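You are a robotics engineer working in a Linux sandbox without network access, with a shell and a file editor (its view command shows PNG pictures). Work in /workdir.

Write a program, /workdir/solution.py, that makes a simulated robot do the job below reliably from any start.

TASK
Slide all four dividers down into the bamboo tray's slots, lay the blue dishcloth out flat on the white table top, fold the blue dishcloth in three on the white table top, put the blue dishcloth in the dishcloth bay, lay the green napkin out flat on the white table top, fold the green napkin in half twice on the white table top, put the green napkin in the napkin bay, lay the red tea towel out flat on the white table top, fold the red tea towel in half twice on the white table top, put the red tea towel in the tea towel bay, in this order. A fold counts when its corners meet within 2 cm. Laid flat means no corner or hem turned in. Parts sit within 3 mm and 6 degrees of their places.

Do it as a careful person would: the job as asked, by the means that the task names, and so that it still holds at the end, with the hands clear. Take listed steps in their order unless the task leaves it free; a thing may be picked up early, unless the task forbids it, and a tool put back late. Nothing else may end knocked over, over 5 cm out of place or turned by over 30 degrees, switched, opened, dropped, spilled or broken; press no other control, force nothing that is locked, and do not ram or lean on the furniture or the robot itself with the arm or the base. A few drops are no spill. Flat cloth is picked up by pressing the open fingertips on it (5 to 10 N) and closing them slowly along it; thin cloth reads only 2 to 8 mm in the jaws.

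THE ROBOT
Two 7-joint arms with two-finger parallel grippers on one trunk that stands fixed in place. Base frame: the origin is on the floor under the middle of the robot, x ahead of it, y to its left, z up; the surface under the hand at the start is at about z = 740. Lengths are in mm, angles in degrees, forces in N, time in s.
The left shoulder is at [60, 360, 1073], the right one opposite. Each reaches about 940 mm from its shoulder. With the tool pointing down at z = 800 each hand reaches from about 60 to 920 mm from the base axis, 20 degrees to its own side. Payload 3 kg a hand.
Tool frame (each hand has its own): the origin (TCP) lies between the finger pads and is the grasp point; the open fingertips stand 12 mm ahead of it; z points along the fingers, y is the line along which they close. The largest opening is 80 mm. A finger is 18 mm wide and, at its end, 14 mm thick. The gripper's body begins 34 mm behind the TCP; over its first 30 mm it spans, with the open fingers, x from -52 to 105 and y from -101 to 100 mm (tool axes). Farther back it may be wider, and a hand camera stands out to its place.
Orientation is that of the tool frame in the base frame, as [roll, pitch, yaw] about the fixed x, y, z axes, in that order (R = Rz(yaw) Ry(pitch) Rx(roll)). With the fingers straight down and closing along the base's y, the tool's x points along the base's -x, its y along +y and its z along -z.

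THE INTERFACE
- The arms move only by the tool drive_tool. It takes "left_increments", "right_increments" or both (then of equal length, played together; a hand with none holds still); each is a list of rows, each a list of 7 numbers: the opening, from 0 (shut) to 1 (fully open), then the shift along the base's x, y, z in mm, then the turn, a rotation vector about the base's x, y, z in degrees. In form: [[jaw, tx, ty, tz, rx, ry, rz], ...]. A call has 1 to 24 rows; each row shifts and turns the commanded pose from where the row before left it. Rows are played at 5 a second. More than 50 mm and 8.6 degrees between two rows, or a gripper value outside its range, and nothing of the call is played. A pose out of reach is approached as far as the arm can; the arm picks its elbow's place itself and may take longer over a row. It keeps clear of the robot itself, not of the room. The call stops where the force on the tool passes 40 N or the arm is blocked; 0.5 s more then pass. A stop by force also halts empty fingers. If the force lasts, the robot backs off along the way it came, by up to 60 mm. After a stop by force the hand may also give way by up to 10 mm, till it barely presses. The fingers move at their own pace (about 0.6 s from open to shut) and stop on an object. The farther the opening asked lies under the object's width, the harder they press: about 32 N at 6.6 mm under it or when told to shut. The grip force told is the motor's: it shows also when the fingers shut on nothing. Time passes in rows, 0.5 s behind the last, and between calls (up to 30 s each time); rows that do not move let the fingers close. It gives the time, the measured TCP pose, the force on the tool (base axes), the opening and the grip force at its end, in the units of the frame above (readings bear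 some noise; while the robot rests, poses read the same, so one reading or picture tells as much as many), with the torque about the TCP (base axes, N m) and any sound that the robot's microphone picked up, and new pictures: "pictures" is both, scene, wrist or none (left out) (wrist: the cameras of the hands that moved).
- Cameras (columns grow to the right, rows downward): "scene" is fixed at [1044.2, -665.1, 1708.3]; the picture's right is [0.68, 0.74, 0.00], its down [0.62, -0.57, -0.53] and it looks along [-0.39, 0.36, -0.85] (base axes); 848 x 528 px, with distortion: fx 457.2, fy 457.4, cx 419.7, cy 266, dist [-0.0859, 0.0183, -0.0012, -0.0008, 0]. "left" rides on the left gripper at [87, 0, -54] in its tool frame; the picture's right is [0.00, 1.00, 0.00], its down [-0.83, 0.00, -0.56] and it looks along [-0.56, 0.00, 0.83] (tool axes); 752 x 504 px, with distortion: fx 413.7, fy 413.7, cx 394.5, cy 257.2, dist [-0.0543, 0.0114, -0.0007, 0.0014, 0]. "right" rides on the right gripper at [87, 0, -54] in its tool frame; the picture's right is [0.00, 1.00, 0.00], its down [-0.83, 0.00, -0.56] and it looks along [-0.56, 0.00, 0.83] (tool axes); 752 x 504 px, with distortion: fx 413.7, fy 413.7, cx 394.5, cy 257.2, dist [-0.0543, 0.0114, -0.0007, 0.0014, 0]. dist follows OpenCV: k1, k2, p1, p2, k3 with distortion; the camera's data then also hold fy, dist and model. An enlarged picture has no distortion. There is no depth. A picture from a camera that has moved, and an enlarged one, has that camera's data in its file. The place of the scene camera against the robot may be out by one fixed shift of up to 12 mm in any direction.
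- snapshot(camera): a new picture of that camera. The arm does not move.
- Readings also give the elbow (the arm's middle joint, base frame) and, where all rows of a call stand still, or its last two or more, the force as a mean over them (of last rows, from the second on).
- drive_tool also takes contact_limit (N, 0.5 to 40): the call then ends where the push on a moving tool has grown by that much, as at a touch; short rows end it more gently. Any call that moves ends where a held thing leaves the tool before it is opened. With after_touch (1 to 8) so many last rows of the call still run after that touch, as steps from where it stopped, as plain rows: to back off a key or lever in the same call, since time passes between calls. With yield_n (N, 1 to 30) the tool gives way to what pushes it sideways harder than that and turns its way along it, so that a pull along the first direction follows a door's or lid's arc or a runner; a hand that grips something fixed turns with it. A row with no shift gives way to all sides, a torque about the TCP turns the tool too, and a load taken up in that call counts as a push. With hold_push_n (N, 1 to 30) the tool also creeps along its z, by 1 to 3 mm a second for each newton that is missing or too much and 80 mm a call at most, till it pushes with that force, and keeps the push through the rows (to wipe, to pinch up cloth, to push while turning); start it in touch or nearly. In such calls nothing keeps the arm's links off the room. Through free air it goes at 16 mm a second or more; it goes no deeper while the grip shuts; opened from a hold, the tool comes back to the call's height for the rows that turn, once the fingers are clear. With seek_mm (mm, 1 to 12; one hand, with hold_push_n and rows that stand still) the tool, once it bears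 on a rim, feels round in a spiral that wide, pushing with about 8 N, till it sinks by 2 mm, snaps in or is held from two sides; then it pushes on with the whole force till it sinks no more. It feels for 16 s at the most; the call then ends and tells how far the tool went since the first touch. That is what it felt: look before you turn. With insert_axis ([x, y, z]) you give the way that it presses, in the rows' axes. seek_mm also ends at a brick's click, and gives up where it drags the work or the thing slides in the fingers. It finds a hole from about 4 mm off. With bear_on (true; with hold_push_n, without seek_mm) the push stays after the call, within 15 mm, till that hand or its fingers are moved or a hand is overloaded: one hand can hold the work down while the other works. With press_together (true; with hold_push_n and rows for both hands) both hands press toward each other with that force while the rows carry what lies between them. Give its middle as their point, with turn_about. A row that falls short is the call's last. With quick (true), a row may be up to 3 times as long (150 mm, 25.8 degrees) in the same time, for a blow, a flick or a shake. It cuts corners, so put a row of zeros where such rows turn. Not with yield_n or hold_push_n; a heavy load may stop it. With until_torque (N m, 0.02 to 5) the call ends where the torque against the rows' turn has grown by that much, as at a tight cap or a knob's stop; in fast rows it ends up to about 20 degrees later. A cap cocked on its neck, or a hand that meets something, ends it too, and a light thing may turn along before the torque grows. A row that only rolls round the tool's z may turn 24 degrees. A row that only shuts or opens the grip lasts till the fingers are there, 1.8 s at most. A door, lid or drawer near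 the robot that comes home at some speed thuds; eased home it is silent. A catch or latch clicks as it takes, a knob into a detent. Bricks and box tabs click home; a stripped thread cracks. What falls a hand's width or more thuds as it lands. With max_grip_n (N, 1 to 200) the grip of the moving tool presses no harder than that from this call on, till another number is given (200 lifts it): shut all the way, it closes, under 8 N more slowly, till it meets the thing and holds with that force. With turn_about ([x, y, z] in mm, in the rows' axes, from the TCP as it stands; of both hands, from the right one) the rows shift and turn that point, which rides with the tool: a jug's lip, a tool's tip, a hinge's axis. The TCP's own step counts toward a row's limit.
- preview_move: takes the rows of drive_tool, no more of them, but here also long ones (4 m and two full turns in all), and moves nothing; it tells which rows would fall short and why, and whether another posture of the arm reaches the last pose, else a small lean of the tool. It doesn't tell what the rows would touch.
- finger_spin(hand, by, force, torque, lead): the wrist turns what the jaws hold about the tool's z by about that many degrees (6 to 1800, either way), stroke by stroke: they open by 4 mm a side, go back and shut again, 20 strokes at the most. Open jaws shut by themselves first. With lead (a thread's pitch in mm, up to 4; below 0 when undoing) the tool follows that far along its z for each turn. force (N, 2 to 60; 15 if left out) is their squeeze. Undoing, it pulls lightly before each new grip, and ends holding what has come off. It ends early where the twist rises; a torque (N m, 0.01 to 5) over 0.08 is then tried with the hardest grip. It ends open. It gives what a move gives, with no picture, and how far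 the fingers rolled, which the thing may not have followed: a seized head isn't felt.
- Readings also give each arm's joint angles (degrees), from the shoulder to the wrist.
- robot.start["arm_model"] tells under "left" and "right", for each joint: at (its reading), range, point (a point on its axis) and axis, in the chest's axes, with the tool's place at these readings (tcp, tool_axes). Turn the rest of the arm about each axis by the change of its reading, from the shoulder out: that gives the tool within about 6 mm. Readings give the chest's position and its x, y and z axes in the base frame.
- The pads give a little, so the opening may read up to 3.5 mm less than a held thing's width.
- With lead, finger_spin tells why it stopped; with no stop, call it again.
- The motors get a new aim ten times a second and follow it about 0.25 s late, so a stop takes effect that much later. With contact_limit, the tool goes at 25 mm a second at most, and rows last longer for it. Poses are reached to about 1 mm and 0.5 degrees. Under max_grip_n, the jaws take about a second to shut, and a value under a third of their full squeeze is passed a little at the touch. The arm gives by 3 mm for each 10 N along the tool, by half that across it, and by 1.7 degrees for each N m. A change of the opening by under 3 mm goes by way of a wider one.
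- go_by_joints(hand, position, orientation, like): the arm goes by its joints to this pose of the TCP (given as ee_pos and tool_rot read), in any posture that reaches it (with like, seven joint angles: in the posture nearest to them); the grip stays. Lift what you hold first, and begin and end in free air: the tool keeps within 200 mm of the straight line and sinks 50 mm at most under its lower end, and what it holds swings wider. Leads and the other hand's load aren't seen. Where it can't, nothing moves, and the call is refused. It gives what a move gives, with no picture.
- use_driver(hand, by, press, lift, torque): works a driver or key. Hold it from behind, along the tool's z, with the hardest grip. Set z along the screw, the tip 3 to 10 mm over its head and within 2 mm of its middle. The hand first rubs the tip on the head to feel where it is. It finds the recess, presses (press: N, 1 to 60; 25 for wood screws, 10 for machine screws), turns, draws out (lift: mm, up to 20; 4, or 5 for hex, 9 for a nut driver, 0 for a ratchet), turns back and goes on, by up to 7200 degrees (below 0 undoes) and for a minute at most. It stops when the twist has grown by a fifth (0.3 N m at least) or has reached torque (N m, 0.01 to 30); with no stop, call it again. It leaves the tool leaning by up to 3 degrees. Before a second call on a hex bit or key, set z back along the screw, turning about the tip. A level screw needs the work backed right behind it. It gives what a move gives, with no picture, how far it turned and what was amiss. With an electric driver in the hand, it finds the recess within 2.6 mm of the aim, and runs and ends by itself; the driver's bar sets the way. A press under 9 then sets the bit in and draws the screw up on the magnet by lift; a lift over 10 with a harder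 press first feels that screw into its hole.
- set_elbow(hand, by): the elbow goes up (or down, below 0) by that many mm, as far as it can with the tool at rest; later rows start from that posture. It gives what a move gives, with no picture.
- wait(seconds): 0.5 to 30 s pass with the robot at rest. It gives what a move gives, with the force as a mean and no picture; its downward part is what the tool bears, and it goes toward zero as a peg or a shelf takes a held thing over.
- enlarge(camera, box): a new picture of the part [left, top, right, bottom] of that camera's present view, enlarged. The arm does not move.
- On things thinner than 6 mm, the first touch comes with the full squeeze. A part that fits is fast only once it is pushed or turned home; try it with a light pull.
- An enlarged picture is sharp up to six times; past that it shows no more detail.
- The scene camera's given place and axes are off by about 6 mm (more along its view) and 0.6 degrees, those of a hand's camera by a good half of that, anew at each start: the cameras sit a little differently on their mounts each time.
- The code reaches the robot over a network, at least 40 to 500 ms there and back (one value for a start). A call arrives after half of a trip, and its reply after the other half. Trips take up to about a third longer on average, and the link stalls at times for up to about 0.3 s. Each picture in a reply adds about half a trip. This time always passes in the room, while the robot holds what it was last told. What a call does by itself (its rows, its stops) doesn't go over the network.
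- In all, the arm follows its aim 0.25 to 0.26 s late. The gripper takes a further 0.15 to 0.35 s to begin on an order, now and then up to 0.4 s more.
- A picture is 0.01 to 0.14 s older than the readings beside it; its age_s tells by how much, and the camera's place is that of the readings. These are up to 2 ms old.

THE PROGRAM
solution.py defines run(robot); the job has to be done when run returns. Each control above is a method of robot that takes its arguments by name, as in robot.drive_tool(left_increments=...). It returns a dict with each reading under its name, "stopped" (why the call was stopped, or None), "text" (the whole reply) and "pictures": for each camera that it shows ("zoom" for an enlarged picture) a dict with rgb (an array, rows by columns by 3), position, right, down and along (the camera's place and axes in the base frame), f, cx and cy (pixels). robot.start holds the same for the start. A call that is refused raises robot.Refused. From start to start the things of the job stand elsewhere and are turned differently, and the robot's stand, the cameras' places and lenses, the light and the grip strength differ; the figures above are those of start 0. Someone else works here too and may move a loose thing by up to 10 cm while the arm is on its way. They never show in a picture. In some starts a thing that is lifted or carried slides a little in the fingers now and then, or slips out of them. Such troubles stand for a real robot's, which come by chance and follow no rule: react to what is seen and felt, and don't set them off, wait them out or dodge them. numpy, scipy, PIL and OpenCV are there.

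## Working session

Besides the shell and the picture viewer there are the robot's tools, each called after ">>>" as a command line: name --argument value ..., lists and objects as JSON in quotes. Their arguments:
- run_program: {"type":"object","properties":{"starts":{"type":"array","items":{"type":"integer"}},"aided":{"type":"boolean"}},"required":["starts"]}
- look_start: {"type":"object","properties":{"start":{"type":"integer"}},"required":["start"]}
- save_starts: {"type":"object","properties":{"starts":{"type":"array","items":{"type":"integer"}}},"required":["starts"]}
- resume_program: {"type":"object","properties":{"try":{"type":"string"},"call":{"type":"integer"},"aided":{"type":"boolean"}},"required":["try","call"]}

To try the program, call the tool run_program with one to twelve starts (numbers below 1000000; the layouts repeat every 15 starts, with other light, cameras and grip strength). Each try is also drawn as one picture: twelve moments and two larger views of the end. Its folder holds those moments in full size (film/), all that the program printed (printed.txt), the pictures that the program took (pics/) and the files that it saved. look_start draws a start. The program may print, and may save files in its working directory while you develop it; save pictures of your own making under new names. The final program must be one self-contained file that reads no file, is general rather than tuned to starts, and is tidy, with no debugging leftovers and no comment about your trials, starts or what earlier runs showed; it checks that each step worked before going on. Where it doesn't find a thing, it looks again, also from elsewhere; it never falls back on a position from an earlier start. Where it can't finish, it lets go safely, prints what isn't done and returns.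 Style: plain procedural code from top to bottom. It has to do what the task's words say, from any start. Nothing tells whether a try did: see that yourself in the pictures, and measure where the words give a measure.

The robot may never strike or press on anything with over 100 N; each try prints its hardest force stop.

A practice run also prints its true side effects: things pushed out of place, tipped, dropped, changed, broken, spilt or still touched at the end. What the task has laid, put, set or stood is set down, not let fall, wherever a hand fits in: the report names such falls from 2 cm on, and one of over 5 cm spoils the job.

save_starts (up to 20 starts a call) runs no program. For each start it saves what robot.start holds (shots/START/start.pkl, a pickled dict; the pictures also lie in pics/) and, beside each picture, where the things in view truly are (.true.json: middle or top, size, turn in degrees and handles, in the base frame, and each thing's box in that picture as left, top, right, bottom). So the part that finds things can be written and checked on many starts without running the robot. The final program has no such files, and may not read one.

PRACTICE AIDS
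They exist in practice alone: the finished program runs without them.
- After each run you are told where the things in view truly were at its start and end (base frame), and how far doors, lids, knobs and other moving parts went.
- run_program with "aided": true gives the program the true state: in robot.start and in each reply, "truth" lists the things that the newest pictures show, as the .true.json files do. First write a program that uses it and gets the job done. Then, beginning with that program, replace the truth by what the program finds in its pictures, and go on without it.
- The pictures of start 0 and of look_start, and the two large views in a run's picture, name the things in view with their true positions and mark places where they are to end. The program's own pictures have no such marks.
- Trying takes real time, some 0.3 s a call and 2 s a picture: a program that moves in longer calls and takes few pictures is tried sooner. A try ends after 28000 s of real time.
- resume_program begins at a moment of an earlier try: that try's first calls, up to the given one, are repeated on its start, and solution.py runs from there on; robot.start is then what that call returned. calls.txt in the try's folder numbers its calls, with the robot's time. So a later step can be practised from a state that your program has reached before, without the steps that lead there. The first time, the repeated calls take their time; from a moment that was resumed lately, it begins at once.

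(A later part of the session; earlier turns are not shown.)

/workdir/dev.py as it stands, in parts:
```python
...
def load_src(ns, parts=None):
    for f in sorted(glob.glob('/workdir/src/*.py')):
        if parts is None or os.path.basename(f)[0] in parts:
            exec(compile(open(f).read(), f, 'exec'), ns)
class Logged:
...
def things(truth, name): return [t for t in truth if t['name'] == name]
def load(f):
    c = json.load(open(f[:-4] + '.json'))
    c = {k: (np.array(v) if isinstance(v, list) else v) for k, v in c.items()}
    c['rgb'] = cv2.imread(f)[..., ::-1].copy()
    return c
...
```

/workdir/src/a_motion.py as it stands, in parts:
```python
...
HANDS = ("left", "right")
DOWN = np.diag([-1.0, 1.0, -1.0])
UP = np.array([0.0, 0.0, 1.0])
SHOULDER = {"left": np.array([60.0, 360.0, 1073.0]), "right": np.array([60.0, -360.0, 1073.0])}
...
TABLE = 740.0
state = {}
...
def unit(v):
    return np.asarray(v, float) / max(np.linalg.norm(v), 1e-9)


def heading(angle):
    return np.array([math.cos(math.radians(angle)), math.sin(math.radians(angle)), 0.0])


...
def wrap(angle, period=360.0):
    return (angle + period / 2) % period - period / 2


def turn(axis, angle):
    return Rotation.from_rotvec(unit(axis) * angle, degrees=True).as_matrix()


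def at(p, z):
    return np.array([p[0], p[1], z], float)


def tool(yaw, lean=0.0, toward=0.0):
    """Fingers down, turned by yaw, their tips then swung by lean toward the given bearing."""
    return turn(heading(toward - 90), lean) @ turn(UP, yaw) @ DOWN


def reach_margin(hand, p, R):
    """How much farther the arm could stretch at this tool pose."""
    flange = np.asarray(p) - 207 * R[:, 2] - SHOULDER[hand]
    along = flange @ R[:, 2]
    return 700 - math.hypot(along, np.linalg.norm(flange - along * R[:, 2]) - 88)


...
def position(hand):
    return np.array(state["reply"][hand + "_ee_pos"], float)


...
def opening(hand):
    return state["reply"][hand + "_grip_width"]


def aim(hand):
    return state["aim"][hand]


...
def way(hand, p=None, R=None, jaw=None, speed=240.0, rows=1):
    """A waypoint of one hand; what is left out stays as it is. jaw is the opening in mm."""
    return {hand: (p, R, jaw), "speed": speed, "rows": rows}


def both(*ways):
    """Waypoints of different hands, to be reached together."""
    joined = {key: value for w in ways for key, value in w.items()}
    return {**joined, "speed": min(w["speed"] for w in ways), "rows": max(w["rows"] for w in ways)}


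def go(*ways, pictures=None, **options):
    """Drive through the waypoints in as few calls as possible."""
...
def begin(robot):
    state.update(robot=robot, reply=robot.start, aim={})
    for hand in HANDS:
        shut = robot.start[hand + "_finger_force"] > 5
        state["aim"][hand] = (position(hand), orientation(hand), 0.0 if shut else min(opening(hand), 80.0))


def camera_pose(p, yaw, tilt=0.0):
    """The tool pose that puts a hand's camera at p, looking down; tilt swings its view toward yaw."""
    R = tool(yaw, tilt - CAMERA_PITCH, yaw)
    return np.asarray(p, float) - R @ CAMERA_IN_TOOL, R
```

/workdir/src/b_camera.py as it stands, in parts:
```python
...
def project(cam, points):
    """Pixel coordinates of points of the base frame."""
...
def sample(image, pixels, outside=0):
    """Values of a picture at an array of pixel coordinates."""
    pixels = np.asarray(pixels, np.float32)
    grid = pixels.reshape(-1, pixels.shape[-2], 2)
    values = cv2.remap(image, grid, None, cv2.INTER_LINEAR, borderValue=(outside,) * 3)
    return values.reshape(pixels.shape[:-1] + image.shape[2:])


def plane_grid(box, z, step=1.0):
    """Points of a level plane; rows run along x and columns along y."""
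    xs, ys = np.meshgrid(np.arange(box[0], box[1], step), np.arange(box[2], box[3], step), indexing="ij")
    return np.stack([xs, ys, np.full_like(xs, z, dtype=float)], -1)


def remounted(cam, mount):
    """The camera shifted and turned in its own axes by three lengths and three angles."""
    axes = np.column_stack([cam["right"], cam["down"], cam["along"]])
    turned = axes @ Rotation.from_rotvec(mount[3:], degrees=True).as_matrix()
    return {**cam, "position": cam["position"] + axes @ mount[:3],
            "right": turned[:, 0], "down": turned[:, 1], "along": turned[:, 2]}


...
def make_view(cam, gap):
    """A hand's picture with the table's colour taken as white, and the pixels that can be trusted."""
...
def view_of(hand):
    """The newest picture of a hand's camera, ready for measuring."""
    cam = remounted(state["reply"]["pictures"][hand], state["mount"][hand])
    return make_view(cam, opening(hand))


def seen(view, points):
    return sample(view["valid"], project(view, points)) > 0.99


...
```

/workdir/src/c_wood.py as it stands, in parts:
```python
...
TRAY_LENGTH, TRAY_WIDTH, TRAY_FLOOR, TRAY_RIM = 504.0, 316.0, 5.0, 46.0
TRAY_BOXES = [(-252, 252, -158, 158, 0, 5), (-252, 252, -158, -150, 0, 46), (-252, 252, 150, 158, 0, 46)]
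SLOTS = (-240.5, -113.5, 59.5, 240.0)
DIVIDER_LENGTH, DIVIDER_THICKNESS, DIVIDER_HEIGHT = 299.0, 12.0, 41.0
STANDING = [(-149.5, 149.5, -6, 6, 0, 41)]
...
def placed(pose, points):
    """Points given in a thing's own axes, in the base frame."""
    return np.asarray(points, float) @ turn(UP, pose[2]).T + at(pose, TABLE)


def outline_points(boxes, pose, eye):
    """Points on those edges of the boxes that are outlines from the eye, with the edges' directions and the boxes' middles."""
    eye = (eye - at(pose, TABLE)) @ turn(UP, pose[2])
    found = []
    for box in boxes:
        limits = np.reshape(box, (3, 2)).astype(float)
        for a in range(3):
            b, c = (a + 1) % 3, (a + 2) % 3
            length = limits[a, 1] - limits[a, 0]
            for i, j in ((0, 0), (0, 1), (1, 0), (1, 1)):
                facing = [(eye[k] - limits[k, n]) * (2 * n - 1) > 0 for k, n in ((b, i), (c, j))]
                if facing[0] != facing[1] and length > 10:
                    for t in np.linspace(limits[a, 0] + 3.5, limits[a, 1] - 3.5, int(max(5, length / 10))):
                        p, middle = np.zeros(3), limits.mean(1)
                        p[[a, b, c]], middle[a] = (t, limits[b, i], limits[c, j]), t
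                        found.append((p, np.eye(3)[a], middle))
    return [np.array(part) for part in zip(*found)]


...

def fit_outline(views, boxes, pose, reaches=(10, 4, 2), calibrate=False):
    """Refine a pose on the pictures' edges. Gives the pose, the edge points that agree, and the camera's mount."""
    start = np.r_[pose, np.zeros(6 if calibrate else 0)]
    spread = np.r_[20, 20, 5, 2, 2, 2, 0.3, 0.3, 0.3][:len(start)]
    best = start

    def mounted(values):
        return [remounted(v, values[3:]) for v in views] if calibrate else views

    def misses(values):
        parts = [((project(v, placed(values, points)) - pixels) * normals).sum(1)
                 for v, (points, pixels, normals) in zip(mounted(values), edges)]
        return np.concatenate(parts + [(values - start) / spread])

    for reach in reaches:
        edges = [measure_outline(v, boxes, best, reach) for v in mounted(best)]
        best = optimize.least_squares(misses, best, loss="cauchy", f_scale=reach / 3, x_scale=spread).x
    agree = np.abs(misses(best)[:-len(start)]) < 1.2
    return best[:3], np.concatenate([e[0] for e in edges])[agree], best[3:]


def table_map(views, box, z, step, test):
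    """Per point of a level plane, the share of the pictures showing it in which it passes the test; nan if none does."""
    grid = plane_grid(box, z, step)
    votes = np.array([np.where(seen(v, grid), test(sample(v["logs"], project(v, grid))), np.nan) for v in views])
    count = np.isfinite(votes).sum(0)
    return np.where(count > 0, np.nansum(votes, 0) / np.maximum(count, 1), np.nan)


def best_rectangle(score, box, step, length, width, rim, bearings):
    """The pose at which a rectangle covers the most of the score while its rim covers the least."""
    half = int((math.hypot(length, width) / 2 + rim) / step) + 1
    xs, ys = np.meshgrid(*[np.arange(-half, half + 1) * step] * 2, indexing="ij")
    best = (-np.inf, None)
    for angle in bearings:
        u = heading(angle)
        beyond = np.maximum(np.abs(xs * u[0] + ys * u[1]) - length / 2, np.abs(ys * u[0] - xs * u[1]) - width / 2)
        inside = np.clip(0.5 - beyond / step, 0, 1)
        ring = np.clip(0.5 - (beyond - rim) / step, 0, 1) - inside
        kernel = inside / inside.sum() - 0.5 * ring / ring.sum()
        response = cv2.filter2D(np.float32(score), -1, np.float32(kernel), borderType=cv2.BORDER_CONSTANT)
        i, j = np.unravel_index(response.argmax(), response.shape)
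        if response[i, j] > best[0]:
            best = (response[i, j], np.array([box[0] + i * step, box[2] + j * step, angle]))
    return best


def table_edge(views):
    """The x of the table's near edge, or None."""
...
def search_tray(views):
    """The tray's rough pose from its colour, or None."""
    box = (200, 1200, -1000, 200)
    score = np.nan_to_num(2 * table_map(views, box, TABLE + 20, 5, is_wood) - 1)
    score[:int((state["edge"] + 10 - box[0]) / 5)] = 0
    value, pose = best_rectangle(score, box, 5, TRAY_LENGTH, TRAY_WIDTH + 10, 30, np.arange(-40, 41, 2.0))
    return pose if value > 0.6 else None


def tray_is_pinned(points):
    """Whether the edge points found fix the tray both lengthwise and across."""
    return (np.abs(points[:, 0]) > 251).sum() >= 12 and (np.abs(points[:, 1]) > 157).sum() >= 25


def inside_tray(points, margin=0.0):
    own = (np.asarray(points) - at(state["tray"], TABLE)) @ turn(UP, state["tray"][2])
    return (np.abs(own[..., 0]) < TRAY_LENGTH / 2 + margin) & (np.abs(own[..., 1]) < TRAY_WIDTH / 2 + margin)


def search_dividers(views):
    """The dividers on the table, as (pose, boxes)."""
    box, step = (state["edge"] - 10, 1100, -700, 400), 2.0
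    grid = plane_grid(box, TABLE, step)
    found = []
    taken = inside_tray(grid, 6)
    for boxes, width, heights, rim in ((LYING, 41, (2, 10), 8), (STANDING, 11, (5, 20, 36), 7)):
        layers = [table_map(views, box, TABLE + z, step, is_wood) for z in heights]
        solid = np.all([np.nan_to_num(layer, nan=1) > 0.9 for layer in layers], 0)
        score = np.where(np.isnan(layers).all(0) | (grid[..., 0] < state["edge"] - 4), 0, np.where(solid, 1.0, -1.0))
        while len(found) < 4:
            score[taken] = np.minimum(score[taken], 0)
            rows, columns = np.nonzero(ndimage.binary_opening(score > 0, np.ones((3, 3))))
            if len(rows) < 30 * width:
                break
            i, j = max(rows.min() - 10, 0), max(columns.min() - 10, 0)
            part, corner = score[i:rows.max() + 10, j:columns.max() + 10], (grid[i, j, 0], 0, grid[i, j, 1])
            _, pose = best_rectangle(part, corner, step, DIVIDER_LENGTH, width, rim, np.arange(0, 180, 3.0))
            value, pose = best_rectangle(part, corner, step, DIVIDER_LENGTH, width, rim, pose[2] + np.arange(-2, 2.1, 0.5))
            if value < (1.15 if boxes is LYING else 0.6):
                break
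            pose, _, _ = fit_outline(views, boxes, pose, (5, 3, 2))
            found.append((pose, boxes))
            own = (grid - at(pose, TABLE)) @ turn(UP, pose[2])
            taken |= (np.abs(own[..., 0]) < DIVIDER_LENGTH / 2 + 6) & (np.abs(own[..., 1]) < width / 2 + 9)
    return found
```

```bash
cd /workdir; python3 - <<'EOF'
s=open('src/a_motion.py').read()
s=s.replace("state.update(robot=robot, reply=robot.start, aim={})","state.update(robot=robot, reply=robot.start, aim={}, mount={h: np.zeros(6) for h in HANDS})")
s+='''

def park(hand):
    side = 1 if hand == "left" else -1
    return way(hand, [420, 470 * side, 1050], tool(0), speed=450)


def viewpoint(hand, target, height, yaw, tilts=(0, 12, 24, 34)):
    """A tool pose in reach from which the camera has the target in view, as steeply as can be."""
    inward = unit(at(SHOULDER[hand] - at(target, 0), 0))
    for shift in range(0, 600, 20):
        for tilt in tilts:
            eye = at(target, TABLE + height) - heading(yaw) * height * math.tan(math.radians(tilt)) * 0.85
            p, R = camera_pose(eye + shift * inward, yaw, tilt)
            if reach_margin(hand, p, R) > 8:
                return p, R
    return p, R
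'''
open('src/a_motion.py','w').write(s)

s=open('src/b_camera.py').read()
s=s.replace('''def seen(view''','''def look(hand, target, height, yaw, *others, tilts=(0, 12, 24, 34)):
    """Bring a hand's camera over the target and take a picture; others are waypoints of the other hand."""
    go(both(way(hand, *viewpoint(hand, target, height, yaw, tilts), 80, speed=450), *others), pictures="wrist")
    return view_of(hand)


def seen(view''')
open('src/b_camera.py','w').write(s)

s=open('src/c_wood.py').read()
s=s[:s.index('def search_dividers')]
s=s.replace('''def best_rectangle(score, box, step, length, width, rim, bearings):
    """The pose at which a rectangle covers the most of the score while its rim covers the least."""
''','''def best_rectangle(score, box, step, length, width, rim, bearings):
    """The pose at which a rectangle covers the most of the score while its rim covers the least."""
''')
s=s.replace('''def fit_outline(views, boxes, pose, reaches=(10, 4, 2), calibrate=False):''','''def fit_outline(views, boxes, pose, reaches=(10, 4, 2), calibrate=False, known=False):''')
s=s.replace('''    best = start
''','''    if known:
        spread[:3] = 0.01
    best = start
''')
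s=s.replace("box = (200, 1200, -1000, 200)","box = (350, 1150, -950, 50)").replace("TABLE + 20, 5, is_wood","TABLE + 20, 8, is_wood").replace("box[0]) / 5)","box[0]) / 8)").replace("score, box, 5, TRAY_LENGTH, TRAY_WIDTH + 10, 30, np.arange(-40, 41, 2.0)","score, box, 8, TRAY_LENGTH, TRAY_WIDTH + 10, 30, np.arange(-39, 40, 3.0)")
s+='''def own_axes(pose, points):
    return (np.asarray(points) - at(pose, TABLE)) @ turn(UP, pose[2])


def best_bar(cells, width, step):
    """The pose of the divider-sized bar that holds the most of these points, and how full it is."""
    best = (0, 0.0, 0.0)
    for angle in np.arange(0, 180, 0.75):
        across = cells @ heading(angle + 90)
        counts = np.convolve(np.bincount(np.int32(across - across.min())), np.ones(width))
        if counts.max() > best[0]:
            best = (counts.max(), angle, across.min() + counts.argmax() + 1 - width / 2)
    _, angle, offset = best
    along = cells[np.abs(cells @ heading(angle + 90) - offset) < width / 2] @ heading(angle)
    counts = np.convolve(np.bincount(np.int32(along - along.min())), np.ones(int(DIVIDER_LENGTH)))
    middle = along.min() + np.flatnonzero(counts >= 0.99 * counts.max()).mean() + 1 - DIVIDER_LENGTH / 2
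    centre = middle * heading(angle) + offset * heading(angle + 90)
    return np.array([centre[0], centre[1], angle]), counts.max() * step * step / (width * DIVIDER_LENGTH)


def search_dividers(views, box):
    """The dividers that stand on the table within the box (x0, x1, y0, y1)."""
    box = (max(box[0], state["edge"] - 2), *box[1:])
    grid = plane_grid(box, TABLE, 2.0)
    layers = np.array([table_map(views, box, TABLE + z, 2.0, is_wood) for z in (4, 20, 37)])
    solid = ~(layers < 0.9).any(0) & np.isfinite(layers).any(0) & ~inside_tray(grid, 5)
    cells = grid[ndimage.binary_opening(solid, np.ones((3, 3)))]
    found = []
    while len(cells) > 300 and len(found) < 6:
        pose, full = best_bar(cells, 12, 2.0)
        if full < 0.4:
            break
        pose = fit_outline(views, STANDING, pose, (5, 2))[0]
        found.append(pose)
        own = np.abs(own_axes(pose, cells))
        cells = cells[(own[:, 0] > DIVIDER_LENGTH / 2 + 10) | (own[:, 1] > 16)]
    return found
'''
s=s.replace('''    own = (np.asarray(points) - at(state["tray"], TABLE)) @ turn(UP, state["tray"][2])
''','''    own = own_axes(state["tray"], points)
''').replace("eye = (eye - at(pose, TABLE)) @ turn(UP, pose[2])","eye = own_axes(pose, eye)")
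a=s.index('def own_axes'); b=s.index('def best_bar'); f=s[a:b]; s=s[:a]+s[b:]
s=s.replace('def outline_points',f+'def outline_points')
open('src/c_wood.py','w').write(s)
EOF
cat > src/d_dividers.py <<'EOF'


# ---------------------------------------------------------------- putting the dividers in

GRIP_HEIGHT = 36.0
CARRY_HEIGHT = TABLE + TRAY_RIM + GRIP_HEIGHT + 28


def survey():
    """Find the table's edge and the tray, and learn how each hand's camera sits on its mount."""
    views = [look("right", (700, -480), 500, 0, park("left"), tilts=(24,))]
    state["edge"] = table_edge(views)
    pose = None if state["edge"] is None else search_tray(views)
    for target in ((620, -300), (620, -650)):
        if pose is None:
            views.append(look("right", target, 520, 0))
            state["edge"] = table_edge(views)
            pose = None if state["edge"] is None else search_tray(views)
    if pose is None:
        return False
    for _ in range(3):
        views = [look("right", pose[:2] + [20, 0], 420, 170),
                 look("right", pose[:2] + [0, 20], 420, 90),
                 look("right", pose[:2] + [-100, 20], 300, 50, tilts=(34,)),
                 look("right", pose[:2] + [-110, 0], 380, 0, tilts=(20,))]
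        pose = search_tray(views[1:2])
        if pose is None:
            return False
        pose = fit_outline(views[1:2], TRAY_BOXES, pose, (16, 6))[0]
        pose, points, mount = fit_outline(views, TRAY_BOXES, pose, (14, 8, 4, 2), calibrate=True)
        views = [remounted(v, mount) for v in views]
        if all(len(fit_outline([v], TRAY_BOXES, pose, (2,), known=True)[1]) > 30 for v in views):
            break
    print("calibrated", pose, len(points), mount)
    state["mount"]["right"] = mount
    state["edge"] = table_edge(views) or state["edge"]
    state["tray"] = pose
    labels = [placed(pose, [(side * x + dx, y, TRAY_FLOOR) for x in (-177, -27, 150)
                            for dx in (-5, 0, 5) for y in range(-40, 41, 2)]) for side in (1, -1)]
    lettering = [sample(views[1]["logs"], project(views[1], p)).mean(-1).std() for p in labels]
    state["way round"] = 1 if lettering[0] > lettering[1] else -1
    print("lettering", lettering, state["edge"])
    return True


def locate_tray():
    """Measure the tray's pose anew; gives the picture, or None where the tray isn't found."""
    for height, yaw in ((420, 90), (480, 150), (500, 30)):
        view = look("right", state["tray"][:2] + [0, 20], height, yaw)
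        pose, points, _ = fit_outline([view], TRAY_BOXES, state["tray"], (10, 4, 2))
        if not tray_is_pinned(points):
            pose = search_tray([view])
            if pose is None:
                continue
            pose, points, _ = fit_outline([view], TRAY_BOXES, pose, (16, 6, 2))
        if tray_is_pinned(points):
            state["tray"] = pose
            return view
    return None


def slot_place(n):
    return placed(state["tray"], [SLOTS[n] * state["way round"], 0, 0])


def slot_is_filled(view, n):
    """Whether a dark strip runs along the slot, level with the tray's rim."""
    def shade(offset, z):
        strip = placed(state["tray"], [(SLOTS[n] * state["way round"] + offset, y, z) for y in range(-130, 131, 5)])
        return np.median(sample(view["logs"], project(view, strip))[seen(view, strip), 1])

    inward = -np.sign(SLOTS[n] * state["way round"])
    return min(shade(inward * 45, TRAY_FLOOR), shade(inward * 55, TRAY_FLOOR)) - max(shade(-2, TRAY_RIM), shade(2, TRAY_RIM))


def let_go_of_wood(gap=28):
    go(way("right", jaw=gap), way("right", at(aim("right")[0], CARRY_HEIGHT + 10), speed=200))


def slide_tray(shift, n):
    """Slide the tray over the table by the divider in slot n."""
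    grip = slot_place(n) + (TRAY_FLOOR + GRIP_HEIGHT - 4) * UP
    go(way("right", at(grip, CARRY_HEIGHT), tool(state["tray"][2] + 90), 36, speed=450))
    if not go(way("right", grip, speed=120))["stopped"]:
        go(way("right", jaw=0))
        if abs(opening("right") - DIVIDER_THICKNESS) < 4:
            before = position("right")
            go(way("right", grip + at(shift, 0), speed=110))
            state["tray"] = state["tray"] + at(position("right") - before, 0)
    let_go_of_wood()


def loose_dividers():
    """Look over the table beside the tray for the dividers that stand there."""
    y = state["tray"][1] + TRAY_WIDTH / 2 + 210
    views = [look("right", (x, y), 430, 90, tilts=(12, 24, 34)) for x in (540, 760)]
    return search_dividers(views, (0, 1100, y - 320, y + 420))


def room_beside(pose, others, along=0.0):
    """The free width between a divider's grip point and the other dividers."""
    spot = placed(pose, [along, 0, 0])
    gaps = [np.linalg.norm(np.maximum(np.abs(own_axes(o, spot)[:2]) - [DIVIDER_LENGTH / 2, 6], 0)) - 6 for o in others]
    return min(gaps, default=1000.0)


def stand_divider_down(spot):
    """Stand the held divider on the table, and let go."""
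    go(way("right", at(aim("right")[0], max(aim("right")[0][2], TABLE + 55)), speed=120),
       way("right", at(spot, max(aim("right")[0][2], TABLE + 55)), tool(90), speed=160))
    go(way("right", at(spot, TABLE + 10), speed=25), contact_limit=8)
    let_go_of_wood()


def fetch_divider(pose):
    """Draw a divider that stands beyond upright reach nearer, with the hand leaning out to it."""
    yaw = pose[2] % 180
    choices = [(lean, along) for lean in range(0, 23, 2) for along in sorted(range(-120, 121, 20), key=abs)]
    choices.sort(key=lambda c: c[0] + abs(c[1]) / 12)
    margins = [reach_margin("right", placed(pose, [along, 0, GRIP_HEIGHT - 2]), tool(yaw, lean, yaw - 90))
               for lean, along in choices]
    lean, along = choices[int(np.argmax(np.minimum(margins, 1)))]
    grip, R = placed(pose, [along, 0, GRIP_HEIGHT - 2]), tool(yaw, lean, yaw - 90)
    print("fetch", pose, lean, along)
    go(way("right", grip - 80 * R[:, 2] - 15 * heading(yaw - 90), R, 44, speed=450))
    if not go(way("right", grip - 25 * R[:, 2]), way("right", grip, speed=100))["stopped"]:
        go(way("right", jaw=0))
        if abs(opening("right") - DIVIDER_THICKNESS) < 4:
            nearer = grip + [min(700 - grip[0], -60), 10, 1]
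            go(way("right", grip + [-25, 0, 2], speed=80), way("right", nearer, tool(yaw), speed=120))
            go(way("right", nearer - 10 * UP, speed=25), contact_limit=4)
    let_go_of_wood(36)


def pick_divider(pose):
    """Measure a divider from right above, and lift it by its middle."""
    view = look("right", pose, 360, pose[2] % 180)
    near = search_dividers([view], (pose[0] - 130, pose[0] + 130, pose[1] - 220, pose[1] + 220))
    near.sort(key=lambda p: np.linalg.norm(p[:2] - pose[:2]))
    if not near or np.linalg.norm(near[0][:2] - pose[:2]) > 40:
        return False
    pose, points, _ = fit_outline([view], STANDING, near[0], (3, 2))
    gap = np.clip(2 * room_beside(pose, near[1:]) - 22, 18, 34)
    print("pick", pose, len(points), (np.abs(points[:, 0]) > 149).sum(), gap)
    if len(points) < 20 or (np.abs(points[:, 0]) > 149).sum() < 2:
        return False
    grip, R = placed(pose, [0, 0, GRIP_HEIGHT]), tool(pose[2] % 180)
    go(way("right", grip + 100 * UP, R, 60, speed=450), pictures="wrist")
    again, points, _ = fit_outline([view_of("right")], STANDING, pose, (10, 4))
    print("   again", again - pose, len(points), (np.abs(points[:, 0]) > 149).sum())
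    if len(points) < 12 or np.linalg.norm(again[:2] - pose[:2]) > 6:
        return False
    go(way("right", grip + 22 * UP, jaw=gap), way("right", rows=1))
    if not go(way("right", grip + 12 * UP), way("right", grip, speed=60))["stopped"]:
        go(way("right", jaw=0))
        if abs(opening("right") - DIVIDER_THICKNESS) < 3:
            state["off middle"] = own_axes([*pose[:2], pose[2] % 180], position("right"))[0]
            go(way("right", at(grip, CARRY_HEIGHT), speed=150))
            return True
    let_go_of_wood(gap)
    return False


def insert_divider(n):
    """Slide the held divider into slot n.

    It is rolled so that one lower edge dips between the ribs, shifted along itself till both ends are
    inside the walls, shifted across till it meets the ribs, and then stood upright and pushed down."""
    yaw = state["tray"][2]
    across, along = heading(yaw), heading(yaw + 90)
    upright = tool(yaw + 90)
    low_edge = upright.T @ (-6 * across - GRIP_HEIGHT * UP)
    middle = slot_place(n) + state["off middle"] * along

    def rolled(edge, roll, **pace):
        R = turn(across, -1.0) @ tool(yaw + 90, roll, yaw)
        return way("right", edge - R @ low_edge, R, **pace)

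    edge = middle - 3 * across - 3 * along + (TRAY_RIM + 5) * UP
    go(rolled(at(edge, CARRY_HEIGHT - GRIP_HEIGHT), 15, speed=220), rolled(edge, 15, speed=70))
    if opening("right") < 8:
        return False
    z0 = position("right")[2]
    go(rolled(edge, 15, rows=7), rolled(edge + 6 * along, 15, rows=6), rolled(edge + 2 * along, 15, rows=4),
       rolled(edge + 2 * along - 6 * across, 15, rows=6), hold_push_n=3)
    z1 = position("right")[2]
    edge = aim("right")[0] + aim("right")[1] @ low_edge
    go(*[rolled(edge, roll) for roll in (12, 9, 6, 3, 0)], hold_push_n=3)
    z2 = position("right")[2]
    seat = TABLE + TRAY_FLOOR + GRIP_HEIGHT
    go(way("right", at(aim("right")[0] + 0.5 * across, seat - 6), upright, speed=25), contact_limit=8)
    print("insert", n, np.round([z1 - z0, z2 - z0, position("right")[2] - seat], 1))
    return opening("right") > 8 and position("right")[2] < seat + 3


def put_in_dividers():
    """Fill the four slots, nearest first; the tray is drawn nearer for a slot beyond reach, and put back."""
    waiting, filled, drawn = [], [], np.zeros(2)
    for _ in range(14):
        if len(filled) == 4:
            break
        if not waiting:
            waiting = loose_dividers()
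            print("loose", np.round(waiting, 1).tolist())
            if not waiting:
                continue
        pose = min(waiting, key=lambda p: -reach_margin("right", placed(p, [0, 0, 100]), DOWN))
        waiting = [p for p in waiting if p is not pose]
        if reach_margin("right", placed(pose, [0, 0, 130]), DOWN) < 8:
            fetch_divider(pose)
            waiting = []
            continue
        n = min((k for k in range(4) if k not in filled), key=lambda k: slot_place(k)[0])
        short = next(d for d in range(0, 400, 5) if reach_margin("right", at(slot_place(n), CARRY_HEIGHT) - [d, 0, 0], DOWN) > -3)
        if short and filled:
            before = state["tray"][:2]
            slide_tray([-short - 10, 0], filled[-1])
            drawn += state["tray"][:2] - before
        view = locate_tray()
        if view is None:
            break
        print("tray", state["tray"], [round(float(slot_is_filled(view, k)), 2) for k in range(4)])
        if not pick_divider(pose):
            waiting = []
        elif insert_divider(n):
            filled.append(n)
            let_go_of_wood()
        else:
            waiting = []
            if opening("right") > 8:
                go(way("right", at(aim("right")[0], CARRY_HEIGHT + 30), speed=100))
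                stand_divider_down(pose)
    if drawn.any() and locate_tray() is not None:
        slide_tray(-drawn, filled[min(len(filled), 3) - 1])
    view = locate_tray()
    print("tray", state["tray"], [round(float(slot_is_filled(view, k)), 2) for k in range(4)])
    return len(filled) == 4


def calibrate_left_camera():
    """Learn how the left camera sits on its mount, from the tray, whose pose is known."""
    x, y = state["tray"][:2]
    go(way("right", [330, -620, 1100], tool(60), speed=450))
    views = []
    for eye, yaw, tilt in (((x - 130, y + 380, 1060), -90, 34), ((x - 270, y + 300, 1100), -45, 34),
                           ((x - 110, y + 400, 1150), -110, 25)):
        go(way("left", *camera_pose(eye, yaw, tilt), 80, speed=450), pictures="wrist")
        views.append(view_of("left"))
    _, points, state["mount"]["left"] = fit_outline(views, TRAY_BOXES, state["tray"], (14, 8, 4, 2), True, True)
    print("left", len(points), state["mount"]["left"])
EOF
cat >> dev.py <<'EOF'
def quiet(ns):
    """Send the program's prints to notes.txt."""
    import builtins
    f = open('notes.txt', 'w'); np.set_printoptions(precision=2, suppress=True, linewidth=200)
    def p(*a):
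        r = ns['state'].get('robot'); builtins.print('[%s]' % getattr(r, 'n', ''), *a, file=f, flush=True)
    ns['print'] = p; cv2.setNumThreads(1)
EOF
cat > solution.py <<'EOF'
import sys, time
sys.path.insert(0, '/workdir')
import dev
dev.load_src(globals(), 'abcd'); dev.quiet(globals())
def run(robot):
    robot = dev.Logged(robot); begin(robot)
    survey()
    print('done', put_in_dividers(), time.process_time())
    calibrate_left_camera()
    look('left', (600, 200), 420, -90)
    look('left', (750, 300), 420, -180)
EOF
cat > t1.py <<'EOF'
import dev, cv2, numpy as np, glob, json, time, sys
dev.load_src(globals())
np.set_printoptions(precision=2, suppress=True, linewidth=200)
for s in (0,1,4,5,9,11,13,14):
    fs=sorted(glob.glob(f'runs/005_start{s}/pics/*_right.png'))
    vs=[make_view(dev.load(f),80) for f in fs[:8]]
    t0=time.process_time()
    state['edge']=table_edge(vs[:3]); 
    p=search_tray(vs[2:3]); 
    pose,pts,_=fit_outline(vs[2:3],TRAY_BOXES,p,(16,6,2))
    pose3,pts3,m=fit_outline(vs[0:4]+vs[5:7],TRAY_BOXES,pose,(10,4,2),True)
    print(s,state['edge'],p,'cpu %.1f'%(time.process_time()-t0))
    vs=[remounted(v,m) for v in vs]
    state['tray']=pose3
    tr=dev.things(json.load(open(f'shots/{s}/pics/000_scene.true.json'))['things'],'tray divider')
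    d0=min(tr,key=lambda t:t['centre'][0])['centre']
    for use,box in ((vs[5:7],(0,1100,-500,250)),(vs[7:8],(d0[0]-130,d0[0]+130,d0[1]-220,d0[1]+220))):
        t0=time.process_time()
        ds=search_dividers(use,box)
        out=[]
        for d in ds:
            t=min(tr,key=lambda t:np.linalg.norm(t['centre'][:2]-d[:2]))
            out.append(str(np.r_[d[:2]-t['centre'][:2],wrap(d[2]-t['yaw'],180)]))
        print('   ',' '.join(out),'cpu %.1f'%(time.process_time()-t0))
EOF
python3 t1.py
```

```text
0 462.0 [ 758. -566.    0.] cpu 1.4
    [-0.29 -0.98 -0.52] [-0.32 -0.17 -0.02] [-0.82 -0.16 -0.41] [-0.07 -0.88  0.1 ] cpu 0.7
    [-0.77 -0.57 -0.41] [-0.38 -1.24 -0.61] cpu 0.2
1 456.0 [ 758. -558.    0.] cpu 1.3
    [-0.98  0.7   0.07] [-1.58 -0.14  0.51] [-1.25 -0.2  -0.26] [-0.9  -0.09  0.66] [ -70.33 -150.75    5.18] cpu 1.0
    [-1.87 -0.47 -0.25] [-1.65 -0.76  0.49] [-71.81   1.18   5.13] cpu 0.2
4 458.0 [ 758. -462.    0.] cpu 1.5
    [ 0.49 -0.34  0.33] [-0.11  0.11 -0.09] [ 1.01 -0.64 -0.06] [ 0.93 -0.06 -0.03] cpu 0.8
    [ 0.04 -0.12 -0.1 ] [-87.72 -11.28 -11.  ] [  8.   -80.38  -0.23] cpu 0.2
5 466.0 [ 758. -454.    0.] cpu 1.6
    [-1.78 -2.34  0.1 ] [-2.72 -2.47  0.  ] [-1.25 -1.51 -0.31] [-2.19 -1.81  0.56] cpu 0.7
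    [-2.23 -1.96  0.1 ] cpu 0.1
9 462.0 [ 758. -454.    0.] cpu 1.4
    [-0.06  0.51 -0.2 ] [ 0.01  0.75 -0.29] [-0.71  0.76  0.1 ] [  2.61 -24.87  -0.22] cpu 0.9
    [-1.06  1.42  0.1 ] [  0.64 -12.35  -0.02] [ -4.05 -61.61  -0.28] cpu 0.3
11 462.0 [ 758. -462.    0.] cpu 1.6
    [-16.39  -0.52   6.29] [-1.98  0.26  0.31] [-0.96  0.45  0.4 ] [ 11.99 -13.46  -6.28] cpu 0.6
    [-2.3  -0.21  0.3 ] [ -1.01 -21.58   0.14] [ -1.59 -23.55   0.03] cpu 0.2
13 460.0 [ 758. -462.    0.] cpu 1.0
    [16.82 -0.53 -6.44] [0.84 0.01 0.29] [1.23 0.61 0.48] [ 2.62 15.32  0.34] [ -0.42 -53.72  -0.2 ] cpu 0.7
    [ 0.78  0.03 -0.29] [ 0.89  0.59 -0.03] [-23.25 -61.16   0.53] cpu 0.2
14 460.0 [ 758. -462.    0.] cpu 1.4
    [-0.39  0.83 -0.39] [-1.44  1.89 -0.6 ] [-0.1  -9.58 -0.2 ] [-0.25  1.31  0.16] cpu 0.6
    [-1.75  1.32 -0.66] [-32.55  77.76   0.05] cpu 0.1
```

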